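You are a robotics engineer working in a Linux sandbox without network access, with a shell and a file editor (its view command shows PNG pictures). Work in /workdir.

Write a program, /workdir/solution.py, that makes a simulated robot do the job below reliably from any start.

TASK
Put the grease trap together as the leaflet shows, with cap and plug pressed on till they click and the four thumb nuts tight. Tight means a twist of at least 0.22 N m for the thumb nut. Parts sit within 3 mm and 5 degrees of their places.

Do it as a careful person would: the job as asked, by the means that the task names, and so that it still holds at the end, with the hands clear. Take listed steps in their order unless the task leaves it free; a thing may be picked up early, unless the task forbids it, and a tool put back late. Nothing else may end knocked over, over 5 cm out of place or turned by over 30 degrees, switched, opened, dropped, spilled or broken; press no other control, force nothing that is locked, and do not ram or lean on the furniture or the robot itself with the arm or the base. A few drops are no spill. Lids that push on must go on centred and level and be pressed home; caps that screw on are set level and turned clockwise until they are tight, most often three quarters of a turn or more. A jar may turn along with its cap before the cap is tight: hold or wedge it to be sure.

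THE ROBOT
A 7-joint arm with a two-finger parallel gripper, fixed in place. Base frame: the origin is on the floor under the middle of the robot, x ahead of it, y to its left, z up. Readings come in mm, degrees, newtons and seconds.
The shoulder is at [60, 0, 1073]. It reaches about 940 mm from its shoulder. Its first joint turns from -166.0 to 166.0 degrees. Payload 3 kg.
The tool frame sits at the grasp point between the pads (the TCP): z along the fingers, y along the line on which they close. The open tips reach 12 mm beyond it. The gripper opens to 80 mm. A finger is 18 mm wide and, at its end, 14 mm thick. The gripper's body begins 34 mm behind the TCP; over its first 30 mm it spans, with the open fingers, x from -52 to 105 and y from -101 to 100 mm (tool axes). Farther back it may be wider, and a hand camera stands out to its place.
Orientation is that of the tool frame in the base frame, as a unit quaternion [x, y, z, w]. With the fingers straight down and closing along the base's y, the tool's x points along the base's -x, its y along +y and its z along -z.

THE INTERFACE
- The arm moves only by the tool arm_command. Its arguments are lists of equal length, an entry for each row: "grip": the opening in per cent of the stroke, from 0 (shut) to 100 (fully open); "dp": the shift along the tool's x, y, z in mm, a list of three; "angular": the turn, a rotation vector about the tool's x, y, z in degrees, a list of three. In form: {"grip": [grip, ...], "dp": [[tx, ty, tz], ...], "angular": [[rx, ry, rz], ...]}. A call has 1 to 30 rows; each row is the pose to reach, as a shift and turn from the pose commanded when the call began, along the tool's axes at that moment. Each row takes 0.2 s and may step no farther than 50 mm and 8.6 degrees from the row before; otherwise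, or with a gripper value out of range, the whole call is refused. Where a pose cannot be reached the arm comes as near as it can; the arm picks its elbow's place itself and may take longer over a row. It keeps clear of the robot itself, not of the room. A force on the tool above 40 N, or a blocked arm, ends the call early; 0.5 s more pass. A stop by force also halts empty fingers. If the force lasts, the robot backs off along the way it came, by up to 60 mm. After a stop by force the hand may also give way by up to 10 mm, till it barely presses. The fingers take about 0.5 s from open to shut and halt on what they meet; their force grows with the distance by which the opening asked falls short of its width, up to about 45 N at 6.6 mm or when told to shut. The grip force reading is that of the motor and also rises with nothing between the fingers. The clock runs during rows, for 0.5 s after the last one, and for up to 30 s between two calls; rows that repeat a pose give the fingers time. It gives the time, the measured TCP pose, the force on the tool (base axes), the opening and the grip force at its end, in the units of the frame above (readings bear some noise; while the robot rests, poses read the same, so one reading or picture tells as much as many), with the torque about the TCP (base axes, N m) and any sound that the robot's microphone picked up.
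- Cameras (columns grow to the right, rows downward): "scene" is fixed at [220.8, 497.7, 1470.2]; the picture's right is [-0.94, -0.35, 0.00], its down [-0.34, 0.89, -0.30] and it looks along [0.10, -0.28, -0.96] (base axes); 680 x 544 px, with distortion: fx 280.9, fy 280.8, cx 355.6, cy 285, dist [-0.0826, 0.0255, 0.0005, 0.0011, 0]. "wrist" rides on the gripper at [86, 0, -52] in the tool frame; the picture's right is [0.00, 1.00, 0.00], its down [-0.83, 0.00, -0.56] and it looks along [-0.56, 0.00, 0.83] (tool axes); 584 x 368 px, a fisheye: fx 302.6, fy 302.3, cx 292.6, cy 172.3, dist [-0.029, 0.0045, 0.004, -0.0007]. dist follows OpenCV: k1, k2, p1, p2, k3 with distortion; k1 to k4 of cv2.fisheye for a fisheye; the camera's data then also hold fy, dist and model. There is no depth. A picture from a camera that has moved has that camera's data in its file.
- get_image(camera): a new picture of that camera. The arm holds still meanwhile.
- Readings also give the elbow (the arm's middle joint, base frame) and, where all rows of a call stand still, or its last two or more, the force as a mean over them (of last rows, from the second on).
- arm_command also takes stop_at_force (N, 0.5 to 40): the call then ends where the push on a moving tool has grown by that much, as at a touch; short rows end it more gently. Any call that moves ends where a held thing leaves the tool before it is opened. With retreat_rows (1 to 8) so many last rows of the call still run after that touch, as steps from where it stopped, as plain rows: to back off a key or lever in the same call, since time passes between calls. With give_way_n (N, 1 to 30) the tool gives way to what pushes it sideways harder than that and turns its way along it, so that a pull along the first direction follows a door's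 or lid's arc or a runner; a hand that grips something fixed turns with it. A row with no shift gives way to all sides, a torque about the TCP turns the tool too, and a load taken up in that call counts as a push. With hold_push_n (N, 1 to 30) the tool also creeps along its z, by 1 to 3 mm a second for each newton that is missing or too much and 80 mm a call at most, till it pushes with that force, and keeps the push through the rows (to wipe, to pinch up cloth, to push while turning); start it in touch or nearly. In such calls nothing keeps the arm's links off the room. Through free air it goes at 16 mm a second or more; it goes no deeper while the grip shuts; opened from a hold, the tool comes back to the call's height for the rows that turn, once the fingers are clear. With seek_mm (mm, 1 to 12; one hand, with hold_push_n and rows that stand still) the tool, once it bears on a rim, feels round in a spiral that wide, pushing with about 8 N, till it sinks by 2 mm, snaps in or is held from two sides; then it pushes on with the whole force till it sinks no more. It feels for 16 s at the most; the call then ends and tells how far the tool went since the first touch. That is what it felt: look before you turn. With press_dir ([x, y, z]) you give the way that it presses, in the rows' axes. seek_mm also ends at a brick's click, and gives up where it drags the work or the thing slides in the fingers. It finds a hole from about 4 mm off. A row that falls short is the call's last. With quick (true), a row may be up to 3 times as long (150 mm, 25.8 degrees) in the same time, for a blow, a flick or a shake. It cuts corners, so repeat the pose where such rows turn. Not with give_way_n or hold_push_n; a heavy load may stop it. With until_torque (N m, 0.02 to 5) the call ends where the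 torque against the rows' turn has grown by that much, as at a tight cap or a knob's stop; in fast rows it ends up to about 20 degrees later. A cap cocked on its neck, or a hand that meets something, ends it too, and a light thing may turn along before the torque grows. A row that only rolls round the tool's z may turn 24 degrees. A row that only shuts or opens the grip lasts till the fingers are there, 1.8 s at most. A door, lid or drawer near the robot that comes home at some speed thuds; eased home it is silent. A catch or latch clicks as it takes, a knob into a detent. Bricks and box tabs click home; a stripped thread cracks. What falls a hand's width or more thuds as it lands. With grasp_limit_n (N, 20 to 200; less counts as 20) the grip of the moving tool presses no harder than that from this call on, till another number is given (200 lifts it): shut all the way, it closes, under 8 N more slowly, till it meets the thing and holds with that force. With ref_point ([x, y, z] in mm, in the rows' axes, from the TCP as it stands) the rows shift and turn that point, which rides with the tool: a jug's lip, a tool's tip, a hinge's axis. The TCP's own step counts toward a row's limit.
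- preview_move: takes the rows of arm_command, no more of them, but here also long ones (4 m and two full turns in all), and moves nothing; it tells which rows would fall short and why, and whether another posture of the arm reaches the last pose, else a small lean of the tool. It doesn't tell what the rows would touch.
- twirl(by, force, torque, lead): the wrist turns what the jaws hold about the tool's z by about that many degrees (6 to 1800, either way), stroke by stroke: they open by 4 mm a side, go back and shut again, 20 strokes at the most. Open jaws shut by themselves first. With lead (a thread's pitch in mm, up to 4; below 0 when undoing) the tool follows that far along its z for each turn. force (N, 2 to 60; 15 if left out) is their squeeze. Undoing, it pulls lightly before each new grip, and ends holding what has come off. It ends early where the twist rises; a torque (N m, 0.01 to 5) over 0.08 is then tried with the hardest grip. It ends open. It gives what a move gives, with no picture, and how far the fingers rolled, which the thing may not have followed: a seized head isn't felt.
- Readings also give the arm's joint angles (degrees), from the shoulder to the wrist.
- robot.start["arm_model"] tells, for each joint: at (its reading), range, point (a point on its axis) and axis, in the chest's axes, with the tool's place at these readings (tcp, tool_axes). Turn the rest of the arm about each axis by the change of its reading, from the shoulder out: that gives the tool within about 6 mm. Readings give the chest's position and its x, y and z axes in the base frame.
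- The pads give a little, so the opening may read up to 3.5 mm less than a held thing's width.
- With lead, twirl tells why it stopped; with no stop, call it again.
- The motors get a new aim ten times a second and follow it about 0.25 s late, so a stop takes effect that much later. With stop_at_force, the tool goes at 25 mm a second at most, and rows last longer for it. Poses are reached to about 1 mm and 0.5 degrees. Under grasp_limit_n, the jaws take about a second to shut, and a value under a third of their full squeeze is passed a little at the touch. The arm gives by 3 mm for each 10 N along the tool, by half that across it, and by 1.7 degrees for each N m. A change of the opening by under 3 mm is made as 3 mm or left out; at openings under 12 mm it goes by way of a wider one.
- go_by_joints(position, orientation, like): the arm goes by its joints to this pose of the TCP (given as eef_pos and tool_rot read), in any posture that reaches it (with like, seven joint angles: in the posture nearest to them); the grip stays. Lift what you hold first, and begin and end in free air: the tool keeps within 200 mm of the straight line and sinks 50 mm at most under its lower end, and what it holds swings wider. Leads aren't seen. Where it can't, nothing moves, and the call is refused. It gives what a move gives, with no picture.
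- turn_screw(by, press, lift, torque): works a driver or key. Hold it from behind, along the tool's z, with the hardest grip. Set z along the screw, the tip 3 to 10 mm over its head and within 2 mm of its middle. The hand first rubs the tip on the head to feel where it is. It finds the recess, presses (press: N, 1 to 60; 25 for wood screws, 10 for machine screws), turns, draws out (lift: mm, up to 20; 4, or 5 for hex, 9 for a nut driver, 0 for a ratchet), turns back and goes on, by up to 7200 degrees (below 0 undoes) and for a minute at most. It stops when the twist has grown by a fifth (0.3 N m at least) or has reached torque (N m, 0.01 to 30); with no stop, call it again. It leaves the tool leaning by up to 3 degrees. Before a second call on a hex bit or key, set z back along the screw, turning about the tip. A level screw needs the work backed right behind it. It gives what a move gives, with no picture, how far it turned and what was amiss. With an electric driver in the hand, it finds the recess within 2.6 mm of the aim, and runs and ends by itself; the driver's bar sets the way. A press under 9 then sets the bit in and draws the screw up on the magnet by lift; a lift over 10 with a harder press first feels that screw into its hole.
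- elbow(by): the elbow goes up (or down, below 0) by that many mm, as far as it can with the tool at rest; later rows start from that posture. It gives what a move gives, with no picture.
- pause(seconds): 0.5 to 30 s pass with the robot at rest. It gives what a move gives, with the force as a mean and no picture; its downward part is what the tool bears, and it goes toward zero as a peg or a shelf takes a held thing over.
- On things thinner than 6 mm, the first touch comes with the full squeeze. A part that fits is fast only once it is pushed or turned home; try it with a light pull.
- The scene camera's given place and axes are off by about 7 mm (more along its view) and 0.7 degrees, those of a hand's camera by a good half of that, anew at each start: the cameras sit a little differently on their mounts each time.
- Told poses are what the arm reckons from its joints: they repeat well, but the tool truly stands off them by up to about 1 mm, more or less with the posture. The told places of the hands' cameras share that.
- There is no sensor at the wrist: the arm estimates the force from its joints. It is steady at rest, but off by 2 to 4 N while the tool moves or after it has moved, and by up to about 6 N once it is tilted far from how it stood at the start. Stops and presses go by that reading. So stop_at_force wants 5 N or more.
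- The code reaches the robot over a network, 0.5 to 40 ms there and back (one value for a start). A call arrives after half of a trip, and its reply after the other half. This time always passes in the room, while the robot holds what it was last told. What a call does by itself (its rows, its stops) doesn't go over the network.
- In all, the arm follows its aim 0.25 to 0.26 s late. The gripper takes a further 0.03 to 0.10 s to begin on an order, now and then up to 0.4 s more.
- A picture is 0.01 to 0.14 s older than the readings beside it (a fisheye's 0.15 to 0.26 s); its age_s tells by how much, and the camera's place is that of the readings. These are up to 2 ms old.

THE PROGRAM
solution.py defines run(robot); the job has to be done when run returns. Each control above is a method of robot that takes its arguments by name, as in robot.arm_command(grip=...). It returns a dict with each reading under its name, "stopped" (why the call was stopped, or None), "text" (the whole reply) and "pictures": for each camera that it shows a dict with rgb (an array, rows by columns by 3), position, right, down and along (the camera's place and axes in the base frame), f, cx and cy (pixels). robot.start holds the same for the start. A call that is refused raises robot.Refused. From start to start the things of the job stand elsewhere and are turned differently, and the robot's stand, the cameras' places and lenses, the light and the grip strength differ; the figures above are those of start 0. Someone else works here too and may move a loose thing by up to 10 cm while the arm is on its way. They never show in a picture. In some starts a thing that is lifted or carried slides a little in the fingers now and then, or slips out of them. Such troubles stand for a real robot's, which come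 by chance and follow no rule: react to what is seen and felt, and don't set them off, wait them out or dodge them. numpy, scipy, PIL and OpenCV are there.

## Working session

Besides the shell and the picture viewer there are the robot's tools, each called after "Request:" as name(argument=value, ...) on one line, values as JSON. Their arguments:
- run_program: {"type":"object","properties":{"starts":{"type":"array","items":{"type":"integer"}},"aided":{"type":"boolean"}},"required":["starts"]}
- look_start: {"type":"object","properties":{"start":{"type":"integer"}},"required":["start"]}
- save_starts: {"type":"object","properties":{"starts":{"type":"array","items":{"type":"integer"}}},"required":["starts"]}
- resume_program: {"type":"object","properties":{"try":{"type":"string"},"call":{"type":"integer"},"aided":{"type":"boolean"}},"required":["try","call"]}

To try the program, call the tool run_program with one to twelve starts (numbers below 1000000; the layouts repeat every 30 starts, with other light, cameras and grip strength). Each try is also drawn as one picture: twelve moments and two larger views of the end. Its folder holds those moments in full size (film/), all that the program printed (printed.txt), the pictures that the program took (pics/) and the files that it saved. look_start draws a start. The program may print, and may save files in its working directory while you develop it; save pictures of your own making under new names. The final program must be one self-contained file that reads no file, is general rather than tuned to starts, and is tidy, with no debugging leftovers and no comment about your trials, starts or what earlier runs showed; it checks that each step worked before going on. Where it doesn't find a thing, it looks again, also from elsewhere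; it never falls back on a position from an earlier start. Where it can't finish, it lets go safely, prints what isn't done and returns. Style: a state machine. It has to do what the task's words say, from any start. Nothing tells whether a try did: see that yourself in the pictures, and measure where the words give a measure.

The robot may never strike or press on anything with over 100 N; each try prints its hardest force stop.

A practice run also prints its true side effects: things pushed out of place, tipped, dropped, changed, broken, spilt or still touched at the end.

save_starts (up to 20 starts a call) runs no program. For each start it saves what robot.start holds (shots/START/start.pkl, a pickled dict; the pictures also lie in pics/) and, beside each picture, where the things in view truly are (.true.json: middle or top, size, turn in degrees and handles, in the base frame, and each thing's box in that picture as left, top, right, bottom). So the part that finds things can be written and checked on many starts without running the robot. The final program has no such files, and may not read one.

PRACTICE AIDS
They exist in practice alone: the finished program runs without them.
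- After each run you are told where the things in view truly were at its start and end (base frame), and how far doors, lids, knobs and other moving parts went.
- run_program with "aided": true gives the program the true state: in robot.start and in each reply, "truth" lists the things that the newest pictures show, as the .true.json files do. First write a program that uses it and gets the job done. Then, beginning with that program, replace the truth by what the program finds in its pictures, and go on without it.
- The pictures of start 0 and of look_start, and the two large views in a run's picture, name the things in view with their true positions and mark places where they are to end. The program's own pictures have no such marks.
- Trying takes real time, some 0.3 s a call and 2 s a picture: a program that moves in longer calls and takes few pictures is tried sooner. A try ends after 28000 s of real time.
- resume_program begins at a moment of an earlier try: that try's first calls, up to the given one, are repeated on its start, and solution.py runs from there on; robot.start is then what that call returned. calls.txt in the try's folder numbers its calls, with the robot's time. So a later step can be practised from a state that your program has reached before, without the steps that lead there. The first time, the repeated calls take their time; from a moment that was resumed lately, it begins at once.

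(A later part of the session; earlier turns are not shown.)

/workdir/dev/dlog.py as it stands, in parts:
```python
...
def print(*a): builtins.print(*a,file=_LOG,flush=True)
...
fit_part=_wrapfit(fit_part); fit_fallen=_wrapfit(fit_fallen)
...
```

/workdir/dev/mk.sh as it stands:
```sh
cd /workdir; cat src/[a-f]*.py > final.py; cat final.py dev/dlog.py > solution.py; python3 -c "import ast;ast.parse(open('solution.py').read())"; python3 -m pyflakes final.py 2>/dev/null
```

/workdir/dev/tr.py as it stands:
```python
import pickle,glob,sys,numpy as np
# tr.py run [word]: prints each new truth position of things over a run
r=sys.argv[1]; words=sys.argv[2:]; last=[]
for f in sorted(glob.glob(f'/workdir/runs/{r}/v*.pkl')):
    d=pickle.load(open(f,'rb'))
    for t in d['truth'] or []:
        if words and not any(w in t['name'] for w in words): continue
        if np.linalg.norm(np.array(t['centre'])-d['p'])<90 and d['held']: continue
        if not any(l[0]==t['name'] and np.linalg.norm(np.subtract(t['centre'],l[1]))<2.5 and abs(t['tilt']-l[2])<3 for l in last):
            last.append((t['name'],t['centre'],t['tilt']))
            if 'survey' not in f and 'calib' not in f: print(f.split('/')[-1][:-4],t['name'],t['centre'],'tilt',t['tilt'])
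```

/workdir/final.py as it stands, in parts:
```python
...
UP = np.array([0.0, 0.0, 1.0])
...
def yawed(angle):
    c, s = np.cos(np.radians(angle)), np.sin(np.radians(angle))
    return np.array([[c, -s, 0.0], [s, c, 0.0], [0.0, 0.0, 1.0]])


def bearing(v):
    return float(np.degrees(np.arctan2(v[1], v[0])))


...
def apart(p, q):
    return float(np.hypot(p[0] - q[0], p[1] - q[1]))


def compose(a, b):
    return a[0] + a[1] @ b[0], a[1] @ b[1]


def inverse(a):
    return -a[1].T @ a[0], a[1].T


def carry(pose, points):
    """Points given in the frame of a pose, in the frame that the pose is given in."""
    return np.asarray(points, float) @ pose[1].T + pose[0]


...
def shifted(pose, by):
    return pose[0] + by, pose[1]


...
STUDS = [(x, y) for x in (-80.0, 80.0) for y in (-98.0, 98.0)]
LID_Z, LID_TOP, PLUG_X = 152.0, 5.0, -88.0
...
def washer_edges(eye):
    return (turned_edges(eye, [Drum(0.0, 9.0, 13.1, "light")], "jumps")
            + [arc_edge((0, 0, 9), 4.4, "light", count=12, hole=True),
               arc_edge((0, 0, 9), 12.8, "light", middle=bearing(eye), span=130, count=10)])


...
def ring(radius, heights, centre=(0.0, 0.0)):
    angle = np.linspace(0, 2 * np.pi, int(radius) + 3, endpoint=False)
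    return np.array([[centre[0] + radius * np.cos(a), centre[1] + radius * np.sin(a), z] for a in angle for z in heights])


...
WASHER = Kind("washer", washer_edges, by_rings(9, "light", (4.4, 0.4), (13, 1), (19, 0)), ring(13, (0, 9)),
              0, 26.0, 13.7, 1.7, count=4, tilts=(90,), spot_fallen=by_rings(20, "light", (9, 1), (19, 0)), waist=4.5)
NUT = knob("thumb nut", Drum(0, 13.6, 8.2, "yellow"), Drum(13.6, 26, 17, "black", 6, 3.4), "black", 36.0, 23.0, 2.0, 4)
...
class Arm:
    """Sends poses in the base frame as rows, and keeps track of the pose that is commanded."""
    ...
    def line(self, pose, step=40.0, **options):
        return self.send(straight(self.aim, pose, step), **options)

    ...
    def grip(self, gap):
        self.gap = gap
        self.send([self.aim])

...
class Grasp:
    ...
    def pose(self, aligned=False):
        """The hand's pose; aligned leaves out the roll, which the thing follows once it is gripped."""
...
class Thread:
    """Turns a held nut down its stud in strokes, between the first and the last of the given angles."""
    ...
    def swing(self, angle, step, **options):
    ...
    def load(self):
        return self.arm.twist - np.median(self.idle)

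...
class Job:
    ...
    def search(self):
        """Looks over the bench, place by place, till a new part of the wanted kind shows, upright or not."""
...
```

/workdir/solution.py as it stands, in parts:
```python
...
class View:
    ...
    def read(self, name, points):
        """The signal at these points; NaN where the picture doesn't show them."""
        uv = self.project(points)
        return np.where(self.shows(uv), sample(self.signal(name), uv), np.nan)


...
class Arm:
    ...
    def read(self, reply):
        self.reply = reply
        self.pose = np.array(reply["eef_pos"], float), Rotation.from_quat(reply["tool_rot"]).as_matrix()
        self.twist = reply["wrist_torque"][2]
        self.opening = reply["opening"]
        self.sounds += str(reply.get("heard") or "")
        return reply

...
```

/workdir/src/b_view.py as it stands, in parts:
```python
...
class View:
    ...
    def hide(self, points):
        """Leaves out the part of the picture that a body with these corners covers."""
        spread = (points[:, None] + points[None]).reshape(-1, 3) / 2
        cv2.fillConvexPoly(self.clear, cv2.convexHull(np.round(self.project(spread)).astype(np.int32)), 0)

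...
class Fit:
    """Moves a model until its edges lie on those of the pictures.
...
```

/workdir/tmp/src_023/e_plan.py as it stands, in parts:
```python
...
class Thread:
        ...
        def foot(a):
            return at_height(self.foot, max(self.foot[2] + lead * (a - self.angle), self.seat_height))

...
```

```bash
cd /workdir; grep -n "bring thumb" runs/033_start119/log.txt | cut -c1-120; python3 - <<'E'
import pickle,numpy as np
for n in ('v109_tighten','v110_check'):
    d=pickle.load(open(f'/workdir/runs/033_start119/{n}.pkl','rb')); print(d['mount'].tolist(), d['trap'][0], np.degrees(np.arctan2(d['trap'][1][1,0],d['trap'][1][0,0])), d['seat'])
E
cat > dev/probe_j.py <<'E'

def run(robot):
    a=Arm(robot); a.gap=0.0
    hp=np.array(HELD); foot=carry(a.pose,hp); ang=bearing(-a.pose[1][:,0])
    held=compose(inverse(a.pose),(foot,yawed(ang)))
    t=Thread(a,held,[ang,ang-150],906.0); t.foot=foot; t.turned=2130.0; t.seat_height=foot[2]-0.3
    last=[None]
    def truth(tag):
        T=robot.get_image(camera='scene')['truth']
        s=' '.join('%s %.0f,%.0f,%.0f/%.0f'%(x['name'].split()[-1][0],*x['centre'],x['yaw']) for x in T if any(w in x['name'] for w in ('washer','nut','lid')))
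        print(tag,s if s!=last[0] else '='); last[0]=s
        return any('washer' in x['name'] and x['centre'][2]>904 for x in T)
    truth('start')
    for cycle in range(CYCLES):
        t.swing(t.angle-100,5.0,until_torque=0.5); j=truth('stroke'); loads=[]
        for k in range(7+cycle//2):
            if j: break
            t.swing(t.angle-3,3.0); loads.append(round(t.load(),2)); j=truth('step')
        if not j:
            a.grip(48.0); j=truth('open')
        builtins.print(cycle,loads,'turned %.0f'%t.turned,j)
        if j: break
        a.grip(0.0); t.swing(ang,5.0); j=truth('undone')
        if j: builtins.print('jump on undoing'); break
    a.grip(48.0); a.line(shifted(a.aim,UP*60),10)
E
```

```text
334:[747s c324 787r] bring thumb nut held [-0.1  0.  23. ] open 34.2 F [1.2 0.  0. ]
371:[862s c370 1068r] bring thumb nut held [ 0.5  0.  23. ] open 34.2 F [ 0.7 -0.1  0.2]
408:[980s c420 1426r] bring thumb nut held [ 0.2  0.  22.9] open 34.9 F [ 0.8 -0.4  0.1]
446:[1116s c472 1820r] bring thumb nut held [ 2.8  0.  23.9] open 34.2 F [ 0.2  0.5 -0.3]
[1.2179786080825674, 1.2851629783441423, 2.8857722443655245, 0.3216501227323961, 0.09551228839911764, 0.34652195575274797] [706.26276496 103.32295211 740.        ] -89.89747989134163 (np.float64(82.03455192407026), np.float64(97.66682325654028), 166.0)
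[1.2179786080825674, 1.2851629783441423, 2.8857722443655245, 0.3216501227323961, 0.09551228839911764, 0.34652195575274797] [706.16310294 103.15308157 740.        ] -89.84672391218733 (np.float64(82.03455192407026), np.float64(97.66682325654028), 166.0)
```

```bash
cd /workdir; sh dev/mk.sh; echo "HELD=(0.2,0,22.9); CYCLES=8" >> solution.py; cat dev/probe_j.py >> solution.py; python3 -c "import ast;ast.parse(open('/workdir/solution.py').read())"
```

```text
(no output)
```

Request:
resume_program(try="033_start119", call=625, aided=true)

```text
start 119: the program ran to its end; ended at 1443 s after 24 calls; force stops 1, the hardest at 40 N; side effects: none; picture: runs/034_start119/film.png
truly, at the start (base frame, mm): grease trap middle [707.0, 102.0, 828.0], turned -90.0 degrees; screen plate middle [809.0, -163.0, 817.0], turned -91.0 degrees; weir plate middle [733.0, -163.0, 817.0], turned -91.0 degrees; scum plate middle [771.0, -163.0, 817.0], turned -91.0 degrees; strainer basket middle [607.0, -204.0, 779.0], turned -17.0 degrees; dip pipe middle [662.0, -348.0, 799.0], turned 14.0 degrees; trap lid middle [635.0, 490.0, 756.0], turned -11.0 degrees; nylon washer middle [614.0, 318.0, 744.0], turned 17.0 degrees; nylon washer middle [487.0, -9.0, 744.0], turned -96.0 degrees; nylon washer middle [529.0, 44.0, 744.0], turned 153.0 degrees; nylon washer middle [487.0, 106.0, 744.0], turned 178.0 degrees; pipe cap middle [489.0, -251.0, 753.0], turned -84.0 degrees; sampling plug middle [505.0, -175.0, 752.0], turned 87.0 degrees; thumb nut middle [491.0, 310.0, 753.0], turned -28.0 degrees; thumb nut middle [530.0, 211.0, 753.0], turned -152.0 degrees; thumb nut middle [552.0, 117.0, 753.0], turned -69.0 degrees
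truly, at the end (base frame, mm): grease trap middle [707.0, 103.0, 828.0], turned -90.0 degrees; trap lid middle [706.0, 104.0, 908.0], turned -90.0 degrees; nylon washer middle [608.0, 178.0, 908.0], turned 72.0 degrees; nylon washer middle [806.0, 23.0, 901.0], turned -72.0 degrees; nylon washer middle [609.0, 22.0, 901.0], turned 153.0 degrees; nylon washer middle [804.0, 183.0, 901.0], turned 179.0 degrees; sampling plug middle [706.0, 192.0, 903.0], turned 136.0 degrees; thumb nut middle [805.0, 183.0, 919.0], turned 103.0 degrees; thumb nut middle [610.0, 22.0, 919.0], turned 4.0 degrees; thumb nut middle [609.0, 182.0, 919.0], turned 141.0 degrees; thumb nut middle [806.0, 23.0, 919.0], turned 143.0 degrees; plate stand middle [771.0, -163.0, 758.0], turned -91.0 degrees; grease trap leaflet middle [950.0, 394.0, 873.0], turned -93.0 degrees
0 [np.float64(0.52), np.float64(0.43), np.float64(0.5), np.float64(0.34), np.float64(0.56), np.float64(0.4), np.float64(0.28)] turned 2188 False
jump on undoing
```

```bash
cd /workdir; cat runs/034_start119/log.txt | cut -c1-260
```

```text
start l 707,104,908/-90 w 609,183,901/86 w 806,23,901/-72 w 609,22,901/153 w 804,183,901/179 n 805,183,919/103 n 610,23,919/4 n 609,183,919/156
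      >> 1427.6 [804.3  23.5 929.4] [-1.4 -1.9  1.1] open 35.0 ['stopped in row 8: the torque grew by the amount asked; the commanded pose is now the measured one']
      load -0.39 turned 2167 step 5 t 1427.6 F [-1.4 -1.9  1.1] open 35.0 d [0.  0.9 0. ] da 0.0
stroke =
      load 0.52 turned 2170 step 3 t 1428.6 F [3.8 2.8 0.9] open 34.9 d [-0.2  0.9 -0.1] da 0.9
step =
      load 0.43 turned 2173 step 3 t 1429.6 F [1.5 3.2 1.1] open 34.9 d [-0.1  1.1 -0.1] da 0.6
step =
      load 0.50 turned 2176 step 3 t 1430.5 F [2.6 1.7 1.4] open 34.6 d [ 0.3  0.9 -0. ] da 0.7
step =
      load 0.34 turned 2179 step 3 t 1431.5 F [-0.7  2.1  2. ] open 34.3 d [-0.2  1.4 -0. ] da 0.5
step =
      load 0.56 turned 2182 step 3 t 1432.4 F [-0.8  2.2  1.9] open 34.2 d [ 0.2  1.  -0. ] da 0.9
step =
      load 0.40 turned 2185 step 3 t 1433.3 F [2.  3.1 0.6] open 34.2 d [-0.   1.3 -0.1] da 1.1
step =
      load 0.28 turned 2188 step 3 t 1434.3 F [-2.3  4.2  2.7] open 34.2 d [ 0.1  1.3 -0.1] da 1.0
step =
open =
      load 0.14 turned 2130 step 5 t 1440.1 F [ 0.8 -0.4  0.4] open 34.2 d [-0.1  0.2 -0.4] da 0.3
undone l 706,104,908/-90 w 608,178,908/72 w 806,23,901/-72 w 609,22,901/153 w 804,183,901/179 n 805,183,919/103 n 610,22,919/4 n 609,182,919/141
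```

```bash
cd /workdir; cat > dev/probe_j2.py <<'E'

def run(robot):
    a=Arm(robot); a.gap=0.0
    hp=np.array(HELD); foot=carry(a.pose,hp); ang=bearing(-a.pose[1][:,0])
    held=compose(inverse(a.pose),(foot,yawed(ang)))
    t=Thread(a,held,[ang,ang-150],906.0); t.foot=foot; t.turned=2130.0; t.seat_height=foot[2]-0.3
    last=[None]
    def truth(tag):
        T=robot.get_image(camera='scene')['truth']
        s=' '.join('%s %.0f,%.0f,%.0f/%.0f'%(x['name'].split()[-1][0],*x['centre'],x['yaw']) for x in T if any(w in x['name'] for w in ('washer','nut','lid')))
        if s!=last[0]: builtins.print(tag,a.reply['time_s'],s)
        last[0]=s
        return any('washer' in x['name'] and x['centre'][2]>904 for x in T)
    truth('start')
    exec(SCRIPT,globals(),dict(a=a,t=t,truth=truth,robot=robot,ang=ang))
E
sh dev/mk.sh; cat >> solution.py <<'E'
HELD=(0.2,0,22.9)
SCRIPT='''
a.grip(48.0); a.line(shifted(a.aim,UP*40),10)
for k in range(12):
    a.read(robot.pause(seconds=3)); truth('rest')
builtins.print('end',a.reply['time_s'])
'''
E
cat dev/probe_j2.py >> solution.py
```

```text
(no output)
```

Request:
resume_program(try="033_start119", call=625, aided=true)

```text
start 119: the program ran to its end; ended at 1470 s after 27 calls; force stops 0; side effects: none; picture: runs/035_start119/film.png
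truly, at the start (base frame, mm): grease trap middle [707.0, 102.0, 828.0], turned -90.0 degrees; screen plate middle [809.0, -163.0, 817.0], turned -91.0 degrees; weir plate middle [733.0, -163.0, 817.0], turned -91.0 degrees; scum plate middle [771.0, -163.0, 817.0], turned -91.0 degrees; strainer basket middle [607.0, -204.0, 779.0], turned -17.0 degrees; dip pipe middle [662.0, -348.0, 799.0], turned 14.0 degrees; trap lid middle [635.0, 490.0, 756.0], turned -11.0 degrees; nylon washer middle [614.0, 318.0, 744.0], turned 17.0 degrees; nylon washer middle [487.0, -9.0, 744.0], turned -96.0 degrees; nylon washer middle [529.0, 44.0, 744.0], turned 153.0 degrees; nylon washer middle [487.0, 106.0, 744.0], turned 178.0 degrees; pipe cap middle [489.0, -251.0, 753.0], turned -84.0 degrees; sampling plug middle [505.0, -175.0, 752.0], turned 87.0 degrees; thumb nut middle [491.0, 310.0, 753.0], turned -28.0 degrees; thumb nut middle [530.0, 211.0, 753.0], turned -152.0 degrees; thumb nut middle [552.0, 117.0, 753.0], turned -69.0 degrees
truly, at the end (base frame, mm): grease trap middle [707.0, 103.0, 828.0], turned -90.0 degrees; trap lid middle [707.0, 104.0, 908.0], turned -90.0 degrees; nylon washer middle [609.0, 183.0, 901.0], turned 86.0 degrees; nylon washer middle [806.0, 23.0, 901.0], turned -72.0 degrees; nylon washer middle [609.0, 22.0, 901.0], turned 153.0 degrees; nylon washer middle [804.0, 183.0, 901.0], turned 179.0 degrees; sampling plug middle [706.0, 192.0, 903.0], turned 136.0 degrees; thumb nut middle [805.0, 183.0, 919.0], turned 103.0 degrees; thumb nut middle [610.0, 23.0, 919.0], turned 4.0 degrees; thumb nut middle [609.0, 183.0, 919.0], turned 156.0 degrees; thumb nut middle [806.0, 23.0, 919.0], turned 130.0 degrees; plate stand middle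 [771.0, -163.0, 758.0], turned -91.0 degrees; grease trap leaflet middle [950.0, 394.0, 873.0], turned -93.0 degrees
start 1425.1 l 707,104,908/-90 w 609,183,901/86 w 806,23,901/-72 w 609,22,901/153 w 804,183,901/179 n 805,183,919/103 n 610,23,919/4 n 609,183,919/156 n 806,23,919/130
end 1470.1
```

```bash
cd /workdir; sh dev/mk.sh; cat >> solution.py <<'E'
HELD=(0.2,0,22.9)
SCRIPT='''
class Done(Exception): pass
def chk(tag):
    if truth(tag): raise Done
try:
  for cyc in range(5):
    t.swing(t.angle-100,5.0,until_torque=0.5); chk('stroke')
    L=[]
    for k in range(7): t.swing(t.angle-3,3.0); L.append(round(float(t.load()),2)); chk('step%d'%k)
    builtins.print('cycle',cyc,L,t.turned)
    a.grip(48.0); chk('open')
    for k in range(3): a.read(robot.pause(seconds=2)); chk('rest')
    a.grip(0.0); chk('shut')
    for k in range(3): a.read(robot.pause(seconds=1)); chk('rest shut')
    while t.angle<ang-1: t.swing(min(t.angle+4,ang),4.0); chk('undo %.0f load %.2f'%(t.turned,t.load()))
except Done: pass
a.grip(48.0); a.line(shifted(a.aim,UP*40),10)
'''
E
cat dev/probe_j2.py | sed 's/exec(SCRIPT,globals(),dict(\(.*\)))/exec(SCRIPT,dict(globals(),\1))/' >> solution.py; tail -2 solution.py
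```

```text
    truth('start')
    exec(SCRIPT,dict(globals(),a=a,t=t,truth=truth,robot=robot,ang=ang))
```

Request:
resume_program(try="033_start119", call=625, aided=true)

```text
start 119: the program ran to its end; ended at 1634 s after 343 calls; force stops 0; side effects: none; picture: runs/036_start119/film.png
truly, at the start (base frame, mm): grease trap middle [707.0, 102.0, 828.0], turned -90.0 degrees; screen plate middle [809.0, -163.0, 817.0], turned -91.0 degrees; weir plate middle [733.0, -163.0, 817.0], turned -91.0 degrees; scum plate middle [771.0, -163.0, 817.0], turned -91.0 degrees; strainer basket middle [607.0, -204.0, 779.0], turned -17.0 degrees; dip pipe middle [662.0, -348.0, 799.0], turned 14.0 degrees; trap lid middle [635.0, 490.0, 756.0], turned -11.0 degrees; nylon washer middle [614.0, 318.0, 744.0], turned 17.0 degrees; nylon washer middle [487.0, -9.0, 744.0], turned -96.0 degrees; nylon washer middle [529.0, 44.0, 744.0], turned 153.0 degrees; nylon washer middle [487.0, 106.0, 744.0], turned 178.0 degrees; pipe cap middle [489.0, -251.0, 753.0], turned -84.0 degrees; sampling plug middle [505.0, -175.0, 752.0], turned 87.0 degrees; thumb nut middle [491.0, 310.0, 753.0], turned -28.0 degrees; thumb nut middle [530.0, 211.0, 753.0], turned -152.0 degrees; thumb nut middle [552.0, 117.0, 753.0], turned -69.0 degrees
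truly, at the end (base frame, mm): grease trap middle [707.0, 103.0, 828.0], turned -90.0 degrees; trap lid middle [706.0, 104.0, 908.0], turned -90.0 degrees; nylon washer middle [609.0, 183.0, 901.0], turned 85.0 degrees; nylon washer middle [805.0, 23.0, 901.0], turned -72.0 degrees; nylon washer middle [608.0, 22.0, 901.0], turned 152.0 degrees; nylon washer middle [804.0, 183.0, 901.0], turned 179.0 degrees; sampling plug middle [706.0, 192.0, 903.0], turned 136.0 degrees; thumb nut middle [805.0, 183.0, 919.0], turned 103.0 degrees; thumb nut middle [609.0, 23.0, 919.0], turned 4.0 degrees; thumb nut middle [609.0, 183.0, 919.0], turned 155.0 degrees; thumb nut middle [805.0, 23.0, 919.0], turned 141.0 degrees; plate stand middle [771.0, -163.0, 758.0], turned -91.0 degrees; grease trap leaflet middle [950.0, 394.0, 873.0], turned -93.0 degrees
901/85 w 805,23,901/-72 w 608,22,901/152 w 804,183,901/179 n 805,183,919/103 n 609,23,919/4 n 609,183,919/155 n 805,23,919/88
undo 2178 load -0.46 1620.0 l 706,104,908/-90 w 609,183,901/85 w 805,23,901/-72 w 608,22,901/152 w 804,183,901/179 n 805,183,919/103 n 609,23,919/4 n 609,183,919/155 n 805,23,919/93
undo 2174 load -0.22 1621.0 l 706,104,908/-90 w 609,183,901/85 w 805,23,901/-72 w 608,22,901/152 w 804,183,901/179 n 805,183,919/103 n 609,23,919/4 n 609,183,919/155 n 805,23,919/96
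undo 2170 load -0.16 1621.9 l 706,104,908/-90 w 609,183,901/85 w 805,23,901/-72 w 608,22,901/152 w 804,183,901/179 n 805,183,919/103 n 609,23,919/4 n 609,183,919/155 n 805,23,919/101
undo 2166 load -0.08 1622.8 l 706,104,908/-90 w 609,183,901/85 w 805,23,901/-72 w 608,22,901/152 w 804,183,901/179 n 805,183,919/103 n 609,23,919/4 n 609,183,919/155 n 805,23,919/105
undo 2162 load -0.21 1623.8 l 706,104,908/-90 w 609,183,901/85 w 805,23,901/-72 w 608,22,901/152 w 804,183,901/179 n 805,183,919/103 n 609,23,919/4 n 609,183,919/155 n 805,23,919/109
undo 2158 load -0.07 1624.7 l 706,104,908/-90 w 609,183,901/85 w 805,23,901/-72 w 608,22,901/152 w 804,183,901/179 n 805,183,919/103 n 609,23,919/4 n 609,183,919/155 n 805,23,919/113
undo 2154 load -0.05 1625.7 l 706,104,908/-90 w 609,183,901/85 w 805,23,901/-72 w 608,22,901/152 w 804,183,901/179 n 805,183,919/103 n 609,23,919/4 n 609,183,919/155 n 805,23,919/117
undo 2150 load -0.11 1626.6 l 706,104,908/-90 w 609,183,901/85 w 805,23,901/-72 w 608,22,901/152 w 804,183,901/179 n 805,183,919/103 n 609,23,919/4 n 609,183,919/155 n 805,23,919/121
undo 2146 load 0.06 1627.5 l 706,104,908/-90 w 609,183,901/85 w 805,23,901/-72 w 608,22,901/152 w 804,183,901/179 n 805,183,919/103 n 609,23,919/4 n 609,183,919/155 n 805,23,919/125
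undo 2142 load -0.06 1628.5 l 706,104,908/-90 w 609,183,901/85 w 805,23,901/-72 w 608,22,901/152 w 804,183,901/179 n 805,183,919/103 n 609,23,919/4 n 609,183,919/155 n 805,23,919/129
undo 2138 load 0.05 1629.4 l 706,104,908/-90 w 609,183,901/85 w 805,23,901/-72 w 608,22,901/152 w 804,183,901/179 n 805,183,919/103 n 609,23,919/4 n 609,183,919/155 n 805,23,919/133
undo 2134 load -0.03 1630.4 l 706,104,908/-90 w 609,183,901/85 w 805,23,901/-72 w 608,22,901/152 w 804,183,901/179 n 805,183,919/103 n 609,23,919/4 n 609,183,919/155 n 805,23,919/137
undo 2130 load 0.02 1631.3 l 706,104,908/-90 w 609,183,901/85 w 805,23,901/-72 w 608,22,901/152 w 804,183,901/179 n 805,183,919/103 n 609,23,919/4 n 609,183,919/155 n 805,23,919/141
```

```bash
cd /workdir; grep -n "cycle" runs/036_start119/printed.txt | cut -c1-150; python3 - <<'E'
import re
L=open('/workdir/runs/036_start119/printed.txt').read().split('\n')
for l in L[:60]:
    m=re.search(r'^(.*?) l (\S+) w (\S+) .* n (\S+)$',l)
    if m: print(m[1],'|',m[2],m[3],m[4])
E
```

```text
7:cycle 0 [0.27, 0.31, 0.55, 0.48, 0.67, 0.4, 0.54] 2188.249095832083
35:cycle 1 [0.62, 0.51, 0.75, 0.67, 0.87, 0.91, 0.6] 2205.9934518316068
64:cycle 2 [0.36, 0.5, 0.38, 0.59, 0.68, 0.77, 0.42] 2201.268253158555
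92:cycle 3 [0.25, 0.62, 0.68, 0.53, 0.51, 0.39, 0.55] 2196.989316165751
119:cycle 4 [0.74, 0.81, 0.79, 0.86, 0.73, 0.61, 0.42] 2213.580580313598
start 1425.1 | 707,104,908/-90 609,183,901/86 806,23,919/130
stroke 1427.5 | 707,104,908/-90 609,183,901/86 806,23,919/93
step0 1428.5 | 707,104,908/-90 609,183,901/86 806,23,919/92
step1 1429.4 | 707,104,908/-90 609,183,901/86 806,23,919/91
step5 1433.2 | 707,104,908/-90 609,183,901/86 806,23,919/89
step6 1434.1 | 707,104,908/-90 609,183,902/86 806,23,919/86
open 1435.1 | 707,104,908/-90 609,183,901/86 806,23,919/86
shut 1444.1 | 707,104,908/-90 609,183,902/85 806,23,919/86
rest shut 1445.6 | 707,104,908/-90 609,183,901/85 806,23,919/86
rest shut 1448.7 | 707,104,908/-90 609,183,902/85 806,23,919/86
undo 2184 load -0.15 1449.7 | 707,104,908/-90 609,183,901/85 806,23,919/88
undo 2180 load 0.09 1450.6 | 707,104,908/-90 609,183,901/85 806,23,919/92
undo 2176 load 0.06 1451.5 | 706,104,908/-90 609,183,901/85 805,23,919/96
undo 2172 load -0.10 1452.5 | 706,104,908/-90 609,183,901/85 806,23,919/100
undo 2168 load 0.00 1453.4 | 706,104,908/-90 609,183,901/85 805,23,919/104
undo 2164 load -0.01 1454.4 | 706,104,908/-90 609,183,901/85 805,23,919/108
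undo 2160 load 0.08 1455.3 | 706,104,908/-90 609,183,901/85 805,23,919/112
undo 2156 load 0.01 1456.2 | 706,104,908/-90 609,183,901/85 805,23,919/116
undo 2152 load 0.04 1457.2 | 706,104,908/-90 609,183,901/85 805,23,919/120
undo 2148 load -0.02 1458.2 | 706,104,908/-90 609,183,901/85 805,23,919/124
undo 2144 load -0.02 1459.1 | 706,104,908/-90 609,183,901/85 805,23,919/128
undo 2140 load 0.10 1460.0 | 706,104,908/-90 609,183,901/85 805,23,919/132
undo 2136 load 0.03 1461.0 | 706,104,908/-90 609,183,901/85 805,23,919/136
undo 2132 load 0.06 1461.9 | 706,104,908/-90 609,183,901/85 805,23,919/140
undo 2130 load 0.15 1462.9 | 706,104,908/-90 609,183,901/85 805,23,919/143
stroke 1466.0 | 706,104,908/-90 609,183,901/85 805,23,919/88
step0 1466.9 | 706,104,908/-90 609,183,901/85 805,23,919/87
step1 1467.9 | 706,104,908/-90 609,183,901/85 805,23,919/85
step2 1468.8 | 706,104,908/-90 609,183,901/85 805,23,919/82
step3 1469.7 | 706,104,908/-90 609,183,902/85 805,23,919/80
step4 1470.7 | 706,104,908/-90 609,183,902/85 805,23,919/78
step5 1471.6 | 706,104,908/-90 609,183,902/85 805,23,919/76
step6 1472.6 | 706,104,908/-90 609,183,901/85 805,23,919/76
open 1473.3 | 706,104,908/-90 609,183,902/85 805,23,919/75
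shut 1482.3 | 706,104,908/-90 609,183,901/85 805,23,919/75
rest shut 1483.9 | 706,104,908/-90 609,183,902/85 805,23,919/75
undo 2202 load -0.13 1487.9 | 706,104,908/-90 609,183,902/85 805,23,919/76
undo 2190 load -0.45 1490.7 | 706,104,908/-90 609,183,902/85 805,23,919/80
undo 2186 load -0.15 1491.6 | 706,104,908/-90 609,183,901/85 805,23,919/84
undo 2182 load -0.31 1492.6 | 706,104,908/-90 609,183,901/85 805,23,919/88
undo 2178 load -0.23 1493.5 | 706,104,908/-90 609,183,901/85 805,23,919/92
undo 2174 load -0.21 1494.5 | 706,104,908/-90 609,183,901/85 805,23,919/96
undo 2170 load 0.23 1495.4 | 706,104,908/-90 609,183,901/85 805,23,919/100
undo 2166 load -0.13 1496.4 | 706,104,908/-90 609,183,901/85 805,23,919/104
undo 2162 load 0.15 1497.3 | 706,104,908/-90 609,183,901/85 805,23,919/108
undo 2158 load 0.17 1498.2 | 706,104,908/-90 609,183,901/85 805,23,919/112
undo 2154 load 0.01 1499.2 | 706,104,908/-90 609,183,901/85 805,23,919/116
undo 2150 load 0.12 1500.1 | 706,104,908/-90 609,183,901/85 805,23,919/121
undo 2146 load 0.10 1501.1 | 706,104,908/-90 609,183,901/85 805,23,919/124
undo 2142 load 0.05 1502.0 | 706,104,908/-90 609,183,901/85 805,23,919/129
undo 2138 load 0.09 1502.9 | 706,104,908/-90 609,183,901/85 805,23,919/133
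undo 2134 load 0.01 1503.9 | 706,104,908/-90 609,183,901/85 805,23,919/137
undo 2130 load 0.04 1504.8 | 706,104,908/-90 609,183,901/85 805,23,919/141
stroke 1507.7 | 706,104,908/-90 609,183,901/85 805,23,919/92
step0 1508.7 | 706,104,908/-90 609,183,901/85 805,23,919/91
step1 1509.6 | 706,104,908/-90 609,183,901/85 805,23,919/88
step2 1510.6 | 706,104,908/-90 609,183,902/85 805,23,919/86
step3 1511.5 | 706,104,908/-90 609,183,901/85 805,23,919/84
```

```bash
cd /workdir; sed -n 1,110p src/b_view.py | grep -n "def \|class " ; grep -n -A12 "def hide" src/b_view.py; cat > dev/under.py <<'E'
exec(open('dev/vlib.py').read())
import collections
def under_edges(eye):
    return washer_edges(eye)
res=[]
for f in sorted(glob.glob('runs/033_start*/v*_tighten.pkl')+glob.glob('runs/033_start*/v*_check.pkl')+glob.glob('runs/027_start137/v09*_check.pkl')+glob.glob('runs/027_start137/v09*_tighten.pkl')):
    d=pickle.load(open(f,'rb'))
    if d['kind']!='thumb nut' or not d['truth']: continue
    v=load(f); trap=d['trap']
    fit=Fit([v],lid_edges,shifted(trap,UP*LID_Z),(2,2,0,0,0,.7),(5,3,2))
    if fit.support<.6: continue
    trap=shifted(fit.pose,-UP*LID_Z)
    stud=min(STUDS,key=lambda s:apart(s,d['seat']))
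    W=compose(trap,(np.array([*stud,157.]),np.eye(3)))
    T=[t for t in d['truth'] if 'washer' in t['name'] and apart(t['centre'],W[0])<25]
    bad=not T or T[0]['centre'][2]>904
    N=shifted(W,UP*9)
    v.hide(carry(N,NUT.body)) 
    fw=fit_part(WASHER,[v],W,1.0,3.0)
    res.append((bad,fw.support,fw.shown,np.linalg.norm(fw.pose[0]-W[0]),fw.pose[0][2]-W[0][2],f))
R=np.array([r[:5] for r in res],float)
good=R[R[:,0]==0]; print(len(good),'support pct',np.percentile(good[:,1],[0,2,10,50,90]),'shown',np.percentile(good[:,2],[0,10,50]),'dist',np.percentile(good[:,3],[50,90,98,100]))
for r in res:
    if r[0] or r[1]<.55 or r[3]>3: print(r[0],np.round(r[1:5],2),r[5])
E
python3 dev/under.py
```

```text
8:def sample(image, uv):
13:def corners(low, high):
17:class View:
20:    def __init__(self, picture, tool_position, opening, mount):
41:    def remount(self, mount):
44:    def hide(self, points):
49:    def project(self, points):
56:    def rays(self, uv):
64:    def on_level(self, uv, z):
68:    def shows(self, uv):
73:    def signal(self, name):
91:    def read(self, name, points):
100:class Edge:
106:    def __init__(self, points, along, outward, signal, kind="falls", weight=1.0):
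44:    def hide(self, points):
45-        """Leaves out the part of the picture that a body with these corners covers."""
46-        spread = (points[:, None] + points[None]).reshape(-1, 3) / 2
47-        cv2.fillConvexPoly(self.clear, cv2.convexHull(np.round(self.project(spread)).astype(np.int32)), 0)
48-
49-    def project(self, points):
50-        p = (np.asarray(points, float) - self.eye) @ self.axes
51-        off = np.hypot(p[..., 0], p[..., 1]) + 1e-9
52-        angle = np.minimum(np.arctan2(off, p[..., 2]), 1.6)
53-        bent = angle * np.polyval([*self.lens[::-1], 1.0], angle ** 2)
54-        return p[..., :2] * (bent / off)[..., None] * self.focal + self.centre
55-
56-    def rays(self, uv):
257 support pct [0.   0.41 0.48 0.6  0.79] shown [0.   0.29 0.42] dist [1.35 2.08 2.55 5.87]
False [ 0.43  0.44  0.77 -0.69] runs/027_start137/v091_check.pkl
True [ 0.29  0.48  2.5  -2.36] runs/027_start137/v094_tighten.pkl
True [ 0.33  0.48  2.53 -2.49] runs/027_start137/v095_check.pkl
False [ 0.41  0.42  0.34 -0.26] runs/027_start137/v096_tighten.pkl
False [ 0.43  0.44  0.48 -0.47] runs/027_start137/v097_check.pkl
False [ 0.55  0.44  0.76 -0.39] runs/027_start137/v099_check.pkl
False [ 0.42  0.42  1.   -0.92] runs/033_start116/v089_check.pkl
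False [ 0.55  0.42  0.23 -0.17] runs/033_start116/v094_check.pkl
False [0.41 0.37 1.1  0.99] runs/033_start116/v099_check.pkl
False [ 0.54  0.38  0.62 -0.06] runs/033_start116/v108_tighten.pkl
False [ 0.54  0.46  0.83 -0.5 ] runs/033_start116/v113_check.pkl
False [0.49 0.37 1.   0.79] runs/033_start116/v115_check.pkl
False [ 0.44  0.38  0.75 -0.69] runs/033_start119/v080_check.pkl
False [ 0.55  0.42  1.44 -1.27] runs/033_start119/v099_tighten.pkl
False [ 0.52  0.44  1.65 -1.55] runs/033_start119/v100_check.pkl
False [ 0.52  0.4   1.12 -1.08] runs/033_start119/v101_tighten.pkl
False [ 0.5   0.42  1.35 -1.2 ] runs/033_start119/v102_check.pkl
False [ 0.48  0.44  1.65 -1.48] runs/033_start119/v107_tighten.pkl
False [0.42 0.37 0.31 0.22] runs/033_start119/v109_tighten.pkl
True [ 0.35  0.5   3.75 -3.69] runs/033_start119/v111_tighten.pkl
True [ 0.29  0.44  1.77 -1.68] runs/033_start119/v112_check.pkl
False [ 0.5   0.38  0.97 -0.88] runs/033_start120/v080_check.pkl
False [ 0.55  0.4   1.84 -1.8 ] runs/033_start120/v085_check.pkl
False [0. 0. 0. 0.] runs/033_start120/v092_check.pkl
False [ 0.61  0.46  3.03 -2.94] runs/033_start120/v104_tighten.pkl
False [ 0.54  0.46  2.11 -2.04] runs/033_start120/v107_check.pkl
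False [ 0.58  0.46  3.36 -3.25] runs/033_start120/v108_tighten.pkl
False [ 0.5   0.46  2.04 -1.93] runs/033_start120/v109_check.pkl
False [ 0.5   0.42  1.1  -1.07] runs/033_start120/v110_tighten.pkl
False [ 0.52  0.44  1.37 -1.3 ] runs/033_start120/v112_tighten.pkl
False [ 0.67  0.46  3.22 -3.12] runs/033_start120/v113_check.pkl
False [ 0.54  0.46  2.08 -1.87] runs/033_start120/v116_tighten.pkl
False [ 0.43  0.4   1.19 -1.16] runs/033_start122/v149_check.pkl
False [ 0.5   0.54  1.86 -1.81] runs/033_start122/v151_check.pkl
False [ 0.53  0.42  1.76 -1.74] runs/033_start122/v152_tighten.pkl
False [ 0.54  0.44  2.03 -1.86] runs/033_start122/v155_check.pkl
False [ 0.42  0.46  2.56 -2.45] runs/033_start122/v161_check.pkl
False [ 0.45  0.42  1.28 -1.03] runs/033_start123/v095_check.pkl
False [ 0.54  0.42  1.2  -0.82] runs/033_start123/v110_tighten.pkl
False [ 0.46  0.44  1.22 -1.  ] runs/033_start123/v111_check.pkl
False [ 0.5   0.42  0.63 -0.58] runs/033_start126/v087_check.pkl
False [ 0.54  0.44  1.71 -1.6 ] runs/033_start126/v100_tighten.pkl
False [ 0.52  0.44  1.2  -1.03] runs/033_start126/v103_check.pkl
False [0.53 0.38 0.67 0.22] runs/033_start126/v111_check.pkl
False [ 0.53  0.44  1.2  -1.09] runs/033_start126/v112_tighten.pkl
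False [ 0.51  0.46  1.61 -1.35] runs/033_start126/v116_tighten.pkl
False [ 0.5   0.42  0.94 -0.42] runs/033_start135/v090_check.pkl
False [ 0.51  0.48  1.05 -0.54] runs/033_start135/v096_tighten.pkl
False [0.54 0.4  1.43 1.36] runs/033_start135/v097_check.pkl
False [ 0.46  0.48  1.24 -0.48] runs/033_start135/v106_tighten.pkl
False [ 0.53  0.48  0.96 -0.75] runs/033_start135/v107_check.pkl
False [ 0.47  0.44  1.42 -1.17] runs/033_start136/v088_check.pkl
False [ 0.55  0.42  1.6  -1.5 ] runs/033_start136/v093_check.pkl
False [ 0.42  0.42  0.99 -0.98] runs/033_start136/v098_check.pkl
False [ 0.55  0.42  1.5  -1.46] runs/033_start136/v099_tighten.pkl
False [ 0.52  0.42  0.45 -0.36] runs/033_start136/v101_tighten.pkl
False [ 0.43  0.44  1.71 -1.19] runs/033_start136/v102_check.pkl
False [0.52 0.4  0.97 0.09] runs/033_start136/v104_check.pkl
False [ 0.38  0.4   0.92 -0.84] runs/033_start136/v106_check.pkl
False [ 0.55  0.42  1.51 -1.48] runs/033_start136/v108_check.pkl
False [ 0.35  0.42  0.78 -0.76] runs/033_start136/v109_tighten.pkl
False [ 0.44  0.42  1.38 -1.22] runs/033_start136/v110_check.pkl
True [ 0.46  0.42  0.74 -0.54] runs/033_start136/v111_tighten.pkl
False [ 0.42  0.4   0.76 -0.62] runs/033_start136/v113_tighten.pkl
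False [ 0.55  0.44  0.95 -0.64] runs/033_start136/v114_check.pkl
False [ 0.46  0.46  0.91 -0.89] runs/033_start140/v175_check.pkl
False [ 0.51  0.46  1.04 -1.03] runs/033_start140/v180_check.pkl
False [ 0.5   0.46  1.61 -1.4 ] runs/033_start140/v186_check.pkl
False [ 0.38  0.48  1.17 -0.96] runs/033_start140/v193_check.pkl
False [ 0.52  0.48  2.08 -1.98] runs/033_start140/v195_check.pkl
False [ 0.51  0.48  1.93 -1.9 ] runs/033_start140/v198_tighten.pkl
False [ 0.55  0.46  1.2  -1.19] runs/033_start140/v201_check.pkl
False [ 0.52  0.48  2.53 -2.44] runs/033_start140/v203_check.pkl
False [0.53 0.44 0.52 0.19] runs/033_start140/v204_tighten.pkl
False [ 0.44  0.48  2.09 -2.04] runs/033_start140/v206_tighten.pkl
False [ 0.47  0.48  2.16 -2.12] runs/033_start140/v207_check.pkl
False [0.42 0.42 0.2  0.2 ] runs/033_start140/v210_tighten.pkl
False [ 0.55  0.42  0.53 -0.53] runs/033_start145/v103_tighten.pkl
False [ 0.52  0.4   0.16 -0.16] runs/033_start145/v118_tighten.pkl
False [ 0.52  0.4   0.39 -0.38] runs/033_start145/v119_check.pkl
False [ 0.55  0.42  1.55 -1.52] runs/033_start147/v080_check.pkl
False [ 0.52  0.44  1.43 -1.41] runs/033_start147/v101_tighten.pkl
False [0.61 0.23 5.87 5.84] runs/033_start147/v103_check.pkl
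False [ 0.55  0.46  2.52 -2.48] runs/033_start147/v114_check.pkl
False [ 0.52  0.48  1.64 -1.6 ] runs/033_start148/v096_check.pkl
False [ 0.49  0.4   0.82 -0.42] runs/033_start148/v113_check.pkl
```

```bash
cd /workdir; cat > dev/under.py <<'E'
exec(open('dev/vlib.py').read())
res=[]
files=sorted(glob.glob('runs/033_start*/v*_tighten.pkl')+glob.glob('runs/033_start119/v11*_check.pkl')+glob.glob('runs/027_start137/v09*_check.pkl')+glob.glob('runs/027_start137/v09*_tighten.pkl'))
for f in files:
    d=pickle.load(open(f,'rb'))
    if d['kind']!='thumb nut' or not d['truth']: continue
    v=load(f); trap=d['trap']
    fit=Fit([v],lid_edges,shifted(trap,UP*LID_Z),(2,2,0,0,0,.7),(5,3,2))
    if fit.support<.6: continue
    trap=shifted(fit.pose,-UP*LID_Z)
    stud=min(STUDS,key=lambda s:apart(s,d['seat']))
    W=compose(trap,(np.array([*stud,157.]),np.eye(3)))
    T=[t for t in d['truth'] if 'washer' in t['name'] and apart(t['centre'],W[0])<25]
    bad=bool(T) and T[0]['centre'][2]>904
    N=shifted(W,UP*9)
    v.hide(carry(N,ring(16,(13.6,26)))) 
    seated=fit_part(WASHER,[v],W,1.0,1.0,reaches=(4,2.5))
    others=[fit_part(WASHER,[v],shifted(W,yawed(a)[:,0]*9+UP*6.5),2.0,1.0,reaches=(4,2.5)) for a in range(0,360,30)]
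    sc=lambda q:q.support*q.shown
    o=max(others,key=sc)
    res.append((bad,seated.support,sc(seated),o.support,sc(o),f))
R=np.array([r[:5] for r in res],float)
good=R[R[:,0]==0]; print(len(good),'seated',np.percentile(good[:,1],[0,2,10,50,90]),'ratio',np.percentile(good[:,4]/good[:,2],[50,90,98,100]))
for r in res:
    if r[0] or r[4]/r[2]>1.0: print(r[0],np.round(r[1:5],2),'%.2f'%(r[4]/r[2]),r[5])
E
python3 dev/under.py
```

```text
114 seated [0.36 0.4  0.48 0.56 0.67] ratio [1.02 1.45 1.74 2.1 ]
False [0.4  0.2  0.56 0.34] 1.68 runs/027_start137/v091_check.pkl
False [0.54 0.27 0.63 0.35] 1.30 runs/027_start137/v092_tighten.pkl
False [0.56 0.27 0.56 0.3 ] 1.12 runs/027_start137/v093_check.pkl
True [0.18 0.09 0.39 0.22] 2.52 runs/027_start137/v094_tighten.pkl
True [0.35 0.17 0.65 0.29] 1.66 runs/027_start137/v095_check.pkl
False [0.5  0.25 0.46 0.26] 1.02 runs/027_start137/v097_check.pkl
False [0.61 0.29 0.57 0.36] 1.25 runs/027_start137/v098_tighten.pkl
False [0.5  0.24 0.57 0.32] 1.34 runs/027_start137/v099_check.pkl
False [0.5  0.24 0.52 0.28] 1.16 runs/033_start116/v100_tighten.pkl
False [0.47 0.23 0.51 0.27] 1.20 runs/033_start116/v108_tighten.pkl
False [0.59 0.28 0.62 0.38] 1.35 runs/033_start116/v114_tighten.pkl
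False [0.64 0.31 0.68 0.38] 1.23 runs/033_start119/v097_tighten.pkl
False [0.47 0.23 0.54 0.3 ] 1.32 runs/033_start119/v103_tighten.pkl
False [0.52 0.25 0.5  0.3 ] 1.20 runs/033_start119/v105_tighten.pkl
False [0.54 0.27 0.6  0.36] 1.33 runs/033_start119/v107_tighten.pkl
False [0.52 0.25 0.51 0.28] 1.10 runs/033_start119/v109_tighten.pkl
False [0.51 0.24 0.52 0.29] 1.19 runs/033_start119/v110_check.pkl
True [0.39 0.19 0.48 0.26] 1.37 runs/033_start119/v111_tighten.pkl
True [0.24 0.12 0.54 0.29] 2.47 runs/033_start119/v112_check.pkl
False [0.58 0.29 0.51 0.29] 1.01 runs/033_start120/v110_tighten.pkl
False [0.52 0.25 0.43 0.27] 1.06 runs/033_start120/v112_tighten.pkl
False [0.58 0.27 0.54 0.3 ] 1.11 runs/033_start120/v118_tighten.pkl
False [0.53 0.24 0.54 0.29] 1.19 runs/033_start122/v154_tighten.pkl
False [0.48 0.24 0.54 0.28] 1.16 runs/033_start123/v096_tighten.pkl
False [0.53 0.27 0.61 0.39] 1.46 runs/033_start123/v104_tighten.pkl
False [0.52 0.25 0.5  0.28] 1.13 runs/033_start123/v110_tighten.pkl
False [0.5  0.24 0.52 0.31] 1.31 runs/033_start126/v100_tighten.pkl
False [0.51 0.24 0.51 0.28] 1.17 runs/033_start126/v102_tighten.pkl
False [0.66 0.32 0.51 0.32] 1.01 runs/033_start126/v108_tighten.pkl
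False [0.55 0.26 0.55 0.35] 1.32 runs/033_start126/v110_tighten.pkl
False [0.4  0.19 0.66 0.4 ] 2.10 runs/033_start126/v116_tighten.pkl
False [0.53 0.27 0.51 0.27] 1.03 runs/033_start135/v096_tighten.pkl
False [0.56 0.27 0.58 0.32] 1.20 runs/033_start135/v098_tighten.pkl
False [0.59 0.3  0.52 0.31] 1.02 runs/033_start135/v101_tighten.pkl
False [0.58 0.29 0.53 0.31] 1.06 runs/033_start135/v104_tighten.pkl
False [0.48 0.24 0.5  0.31] 1.27 runs/033_start135/v106_tighten.pkl
False [0.62 0.3  0.64 0.33] 1.11 runs/033_start135/v108_tighten.pkl
False [0.41 0.21 0.44 0.25] 1.20 runs/033_start135/v112_tighten.pkl
False [0.46 0.21 0.58 0.33] 1.58 runs/033_start136/v099_tighten.pkl
False [0.49 0.23 0.55 0.31] 1.38 runs/033_start136/v101_tighten.pkl
False [0.36 0.17 0.62 0.33] 1.92 runs/033_start136/v105_tighten.pkl
False [0.54 0.25 0.58 0.33] 1.34 runs/033_start136/v107_tighten.pkl
False [0.4  0.19 0.57 0.33] 1.75 runs/033_start136/v109_tighten.pkl
True [0.49 0.23 0.62 0.34] 1.43 runs/033_start136/v111_tighten.pkl
False [0.38 0.18 0.55 0.3 ] 1.63 runs/033_start136/v113_tighten.pkl
False [0.52 0.3  0.59 0.35] 1.18 runs/033_start140/v197_tighten.pkl
False [0.4  0.19 0.45 0.24] 1.25 runs/033_start140/v198_tighten.pkl
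False [0.56 0.27 0.6  0.36] 1.34 runs/033_start140/v202_tighten.pkl
False [0.55 0.28 0.52 0.29] 1.06 runs/033_start140/v204_tighten.pkl
False [0.44 0.21 0.58 0.35] 1.64 runs/033_start140/v206_tighten.pkl
False [0.47 0.23 0.61 0.37] 1.60 runs/033_start140/v210_tighten.pkl
False [0.49 0.24 0.6  0.38] 1.60 runs/033_start140/v212_tighten.pkl
False [0.55 0.25 0.5  0.27] 1.06 runs/033_start145/v098_tighten.pkl
False [0.56 0.27 0.46 0.33] 1.21 runs/033_start145/v107_tighten.pkl
False [0.54 0.25 0.54 0.38] 1.50 runs/033_start145/v110_tighten.pkl
False [0.74 0.33 0.62 0.33] 1.02 runs/033_start145/v111_tighten.pkl
False [0.56 0.27 0.58 0.39] 1.44 runs/033_start145/v113_tighten.pkl
False [0.65 0.29 0.65 0.36] 1.26 runs/033_start145/v114_tighten.pkl
False [0.52 0.25 0.58 0.32] 1.30 runs/033_start145/v116_tighten.pkl
False [0.7  0.31 0.61 0.33] 1.06 runs/033_start145/v120_tighten.pkl
False [0.56 0.27 0.61 0.34] 1.27 runs/033_start147/v097_tighten.pkl
False [0.57 0.28 0.5  0.29] 1.02 runs/033_start147/v099_tighten.pkl
False [0.59 0.28 0.68 0.41] 1.43 runs/033_start147/v101_tighten.pkl
False [0.54 0.26 0.52 0.29] 1.11 runs/033_start147/v105_tighten.pkl
False [0.58 0.28 0.59 0.32] 1.12 runs/033_start147/v113_tighten.pkl
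False [0.57 0.29 0.5  0.29] 1.00 runs/033_start148/v104_tighten.pkl
False [0.48 0.23 0.65 0.37] 1.62 runs/033_start148/v112_tighten.pkl
False [0.51 0.26 0.49 0.28] 1.08 runs/033_start148/v114_tighten.pkl
False [0.51 0.25 0.59 0.33] 1.33 runs/033_start148/v116_tighten.pkl
```

```bash
cd /workdir; python3 - <<'E'
import pickle,glob,numpy as np
for r in sorted(glob.glob('/workdir/runs/033_start*')):
    for f in sorted(glob.glob(r+'/v*.pkl'))[60:]:
        d=pickle.load(open(f,'rb'))
        if d['kind']!='thumb nut': continue
        for t in d['truth'] or []:
            if 'washer' in t['name'] and 903<t['centre'][2]<925: print(f[14:],t['centre'],t['tilt'],t['yaw'])
E
python3 dev/tr.py 033_start136 washer nut | tail; awk '/tighten thumb/{c++} c>=6' runs/033_start136/log.txt | grep -v "fit\b\|fit_part\|truth" | cut -c1-150 | head -50
```

```text
033_start119/v110_check.pkl [611.0, 173.0, 909.0] 0 100.0
033_start119/v111_tighten.pkl [611.0, 173.0, 909.0] 0 100.0
033_start119/v112_check.pkl [604.0, 174.0, 908.0] 1 57.0
033_start136/v108_check.pkl [544.0, 585.0, 908.0] 2 13.0
033_start136/v109_tighten.pkl [544.0, 585.0, 908.0] 2 13.0
033_start136/v110_check.pkl [544.0, 585.0, 907.0] 5 13.0
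033_start136/v111_tighten.pkl [544.0, 585.0, 907.0] 5 13.0
v062_check nylon washer [655.0, 472.0, 902.0] tilt 0
v067_check nylon washer [405.0, 447.0, 902.0] tilt 0
v072_check nylon washer [543.0, 586.0, 902.0] tilt 0
v077_check nylon washer [518.0, 335.0, 902.0] tilt 0
v083_check nylon washer [656.0, 475.0, 902.0] tilt 0
v083_check thumb nut [656.0, 474.0, 920.0] tilt 0
v088_check thumb nut [404.0, 447.0, 920.0] tilt 0
v098_check thumb nut [518.0, 335.0, 920.0] tilt 0
v108_check nylon washer [544.0, 585.0, 908.0] tilt 2
v110_check nylon washer [544.0, 585.0, 907.0] tilt 5
[1416s c622 2492r] tighten thumb nut 
    look v109_tighten [ 386.1  423.2 1010.1] spin -0 err [ 0.  -0.1  0.1] q3 8.0
      >> 1437.2 [404.  447.4 929.2] [0.  0.8 4. ] open 34.8 ['stopped in row 10: the torque grew by the amount asked; the commanded pose is now the me
      load -0.38 turned 2175 step 5 t 1437.2 F [0.  0.8 4. ] open 34.8 d [-0.3 -0.1 -0.2] da 0.0
      load 0.64 turned 2178 step 3 t 1438.2 F [1.3 3.1 1.5] open 34.9 d [-0.3 -0.1 -0.2] da 1.3
      load 0.59 turned 2181 step 3 t 1439.1 F [ 1.4 -0.2  0.9] open 34.9 d [-0.4 -0.1 -0.2] da 1.6
      load 0.57 turned 2184 step 3 t 1440.0 F [0.7 1.6 0.9] open 34.9 d [-0.3  0.  -0.1] da 1.4
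[1443s c638 2547r] check thumb nut sounds 
    look v110_check [ 386.8  423.3 1009.6] spin 0 err [ 0.5 -0.5 -0.4] q3 -1.9
[1448s c640 2551r] tighten thumb nut 
    look v111_tighten [ 522.   563.4 1010.1] spin 1 err [-1.4  0.8  0.1] q3 -5.6
      >> 1468.2 [541.9 586.5 929. ] [-1.9  0.1  2.2] open 34.6 ['stopped in row 6: the torque grew by the amount asked; the commanded pose is now the 
      load 0.22 turned 2157 step 5 t 1468.2 F [-1.9  0.1  2.2] open 34.6 d [-0.6  0.5 -0.2] da 0.0
      load 1.21 turned 2160 step 3 t 1469.2 F [-2.5 -1.4  2.5] open 34.6 d [-0.6  0.3 -0.2] da 2.2
      load 0.90 turned 2163 step 3 t 1470.1 F [-1.9 -1.7  1.9] open 34.8 d [-0.7  0.3 -0.2] da 1.8
      load 0.97 turned 2166 step 3 t 1471.0 F [-3.1 -1.7  2.8] open 34.8 d [-0.9  0.2 -0.2] da 1.8
[1474s c656 2599r] check thumb nut sounds 
    look v112_check [ 523.2  562.3 1009.7] spin -0 err [-0.1 -0.5 -0.3] q3 1.0
[1483s c661 2605r] tighten thumb nut 
    look v113_tighten [ 493.6  317.2 1010.1] spin 0 err [ 0.  -0.2  0.1] q3 -3.9
      >> 1500.0 [518.2 334.8 929.1] [-1.3  1.9  4.8] open 34.6 ['stopped in row 10: the torque grew by the amount asked; the commanded pose is now the
      load -0.15 turned 2175 step 5 t 1500.0 F [-1.3  1.9  4.8] open 34.6 d [-0.7  0.2  0.1] da 0.0
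      load 0.51 turned 2178 step 3 t 1501.0 F [-2.5  2.   2. ] open 34.6 d [-0.6  0.2  0.1] da 1.4
      load 0.34 turned 2181 step 3 t 1501.9 F [-3.2 -0.7  1.7] open 34.6 d [-0.6  0.1  0.2] da 1.4
      load 0.33 turned 2184 step 3 t 1502.8 F [-4.2 -1.8  3.6] open 34.6 d [-0.6  0.1  0.2] da 1.6
      load 0.57 turned 2187 step 3 t 1503.7 F [-3.3  1.7  2.9] open 34.6 d [-0.4  0.1  0.2] da 1.7
      load 0.58 turned 2190 step 3 t 1504.6 F [-3.8  0.7  3.8] open 34.8 d [-0.4  0.2  0.2] da 1.7
[1507s c676 2659r] check thumb nut sounds 
    look v114_check [ 493.8  316.7 1009.3] spin 0 err [ 0.1 -0.3 -0.7] q3 -1.3
[1513s c678 2663r] finish  
The grease trap is together.
SUMMARY 2664 r 1514.0 s back_off:screen left 0
```

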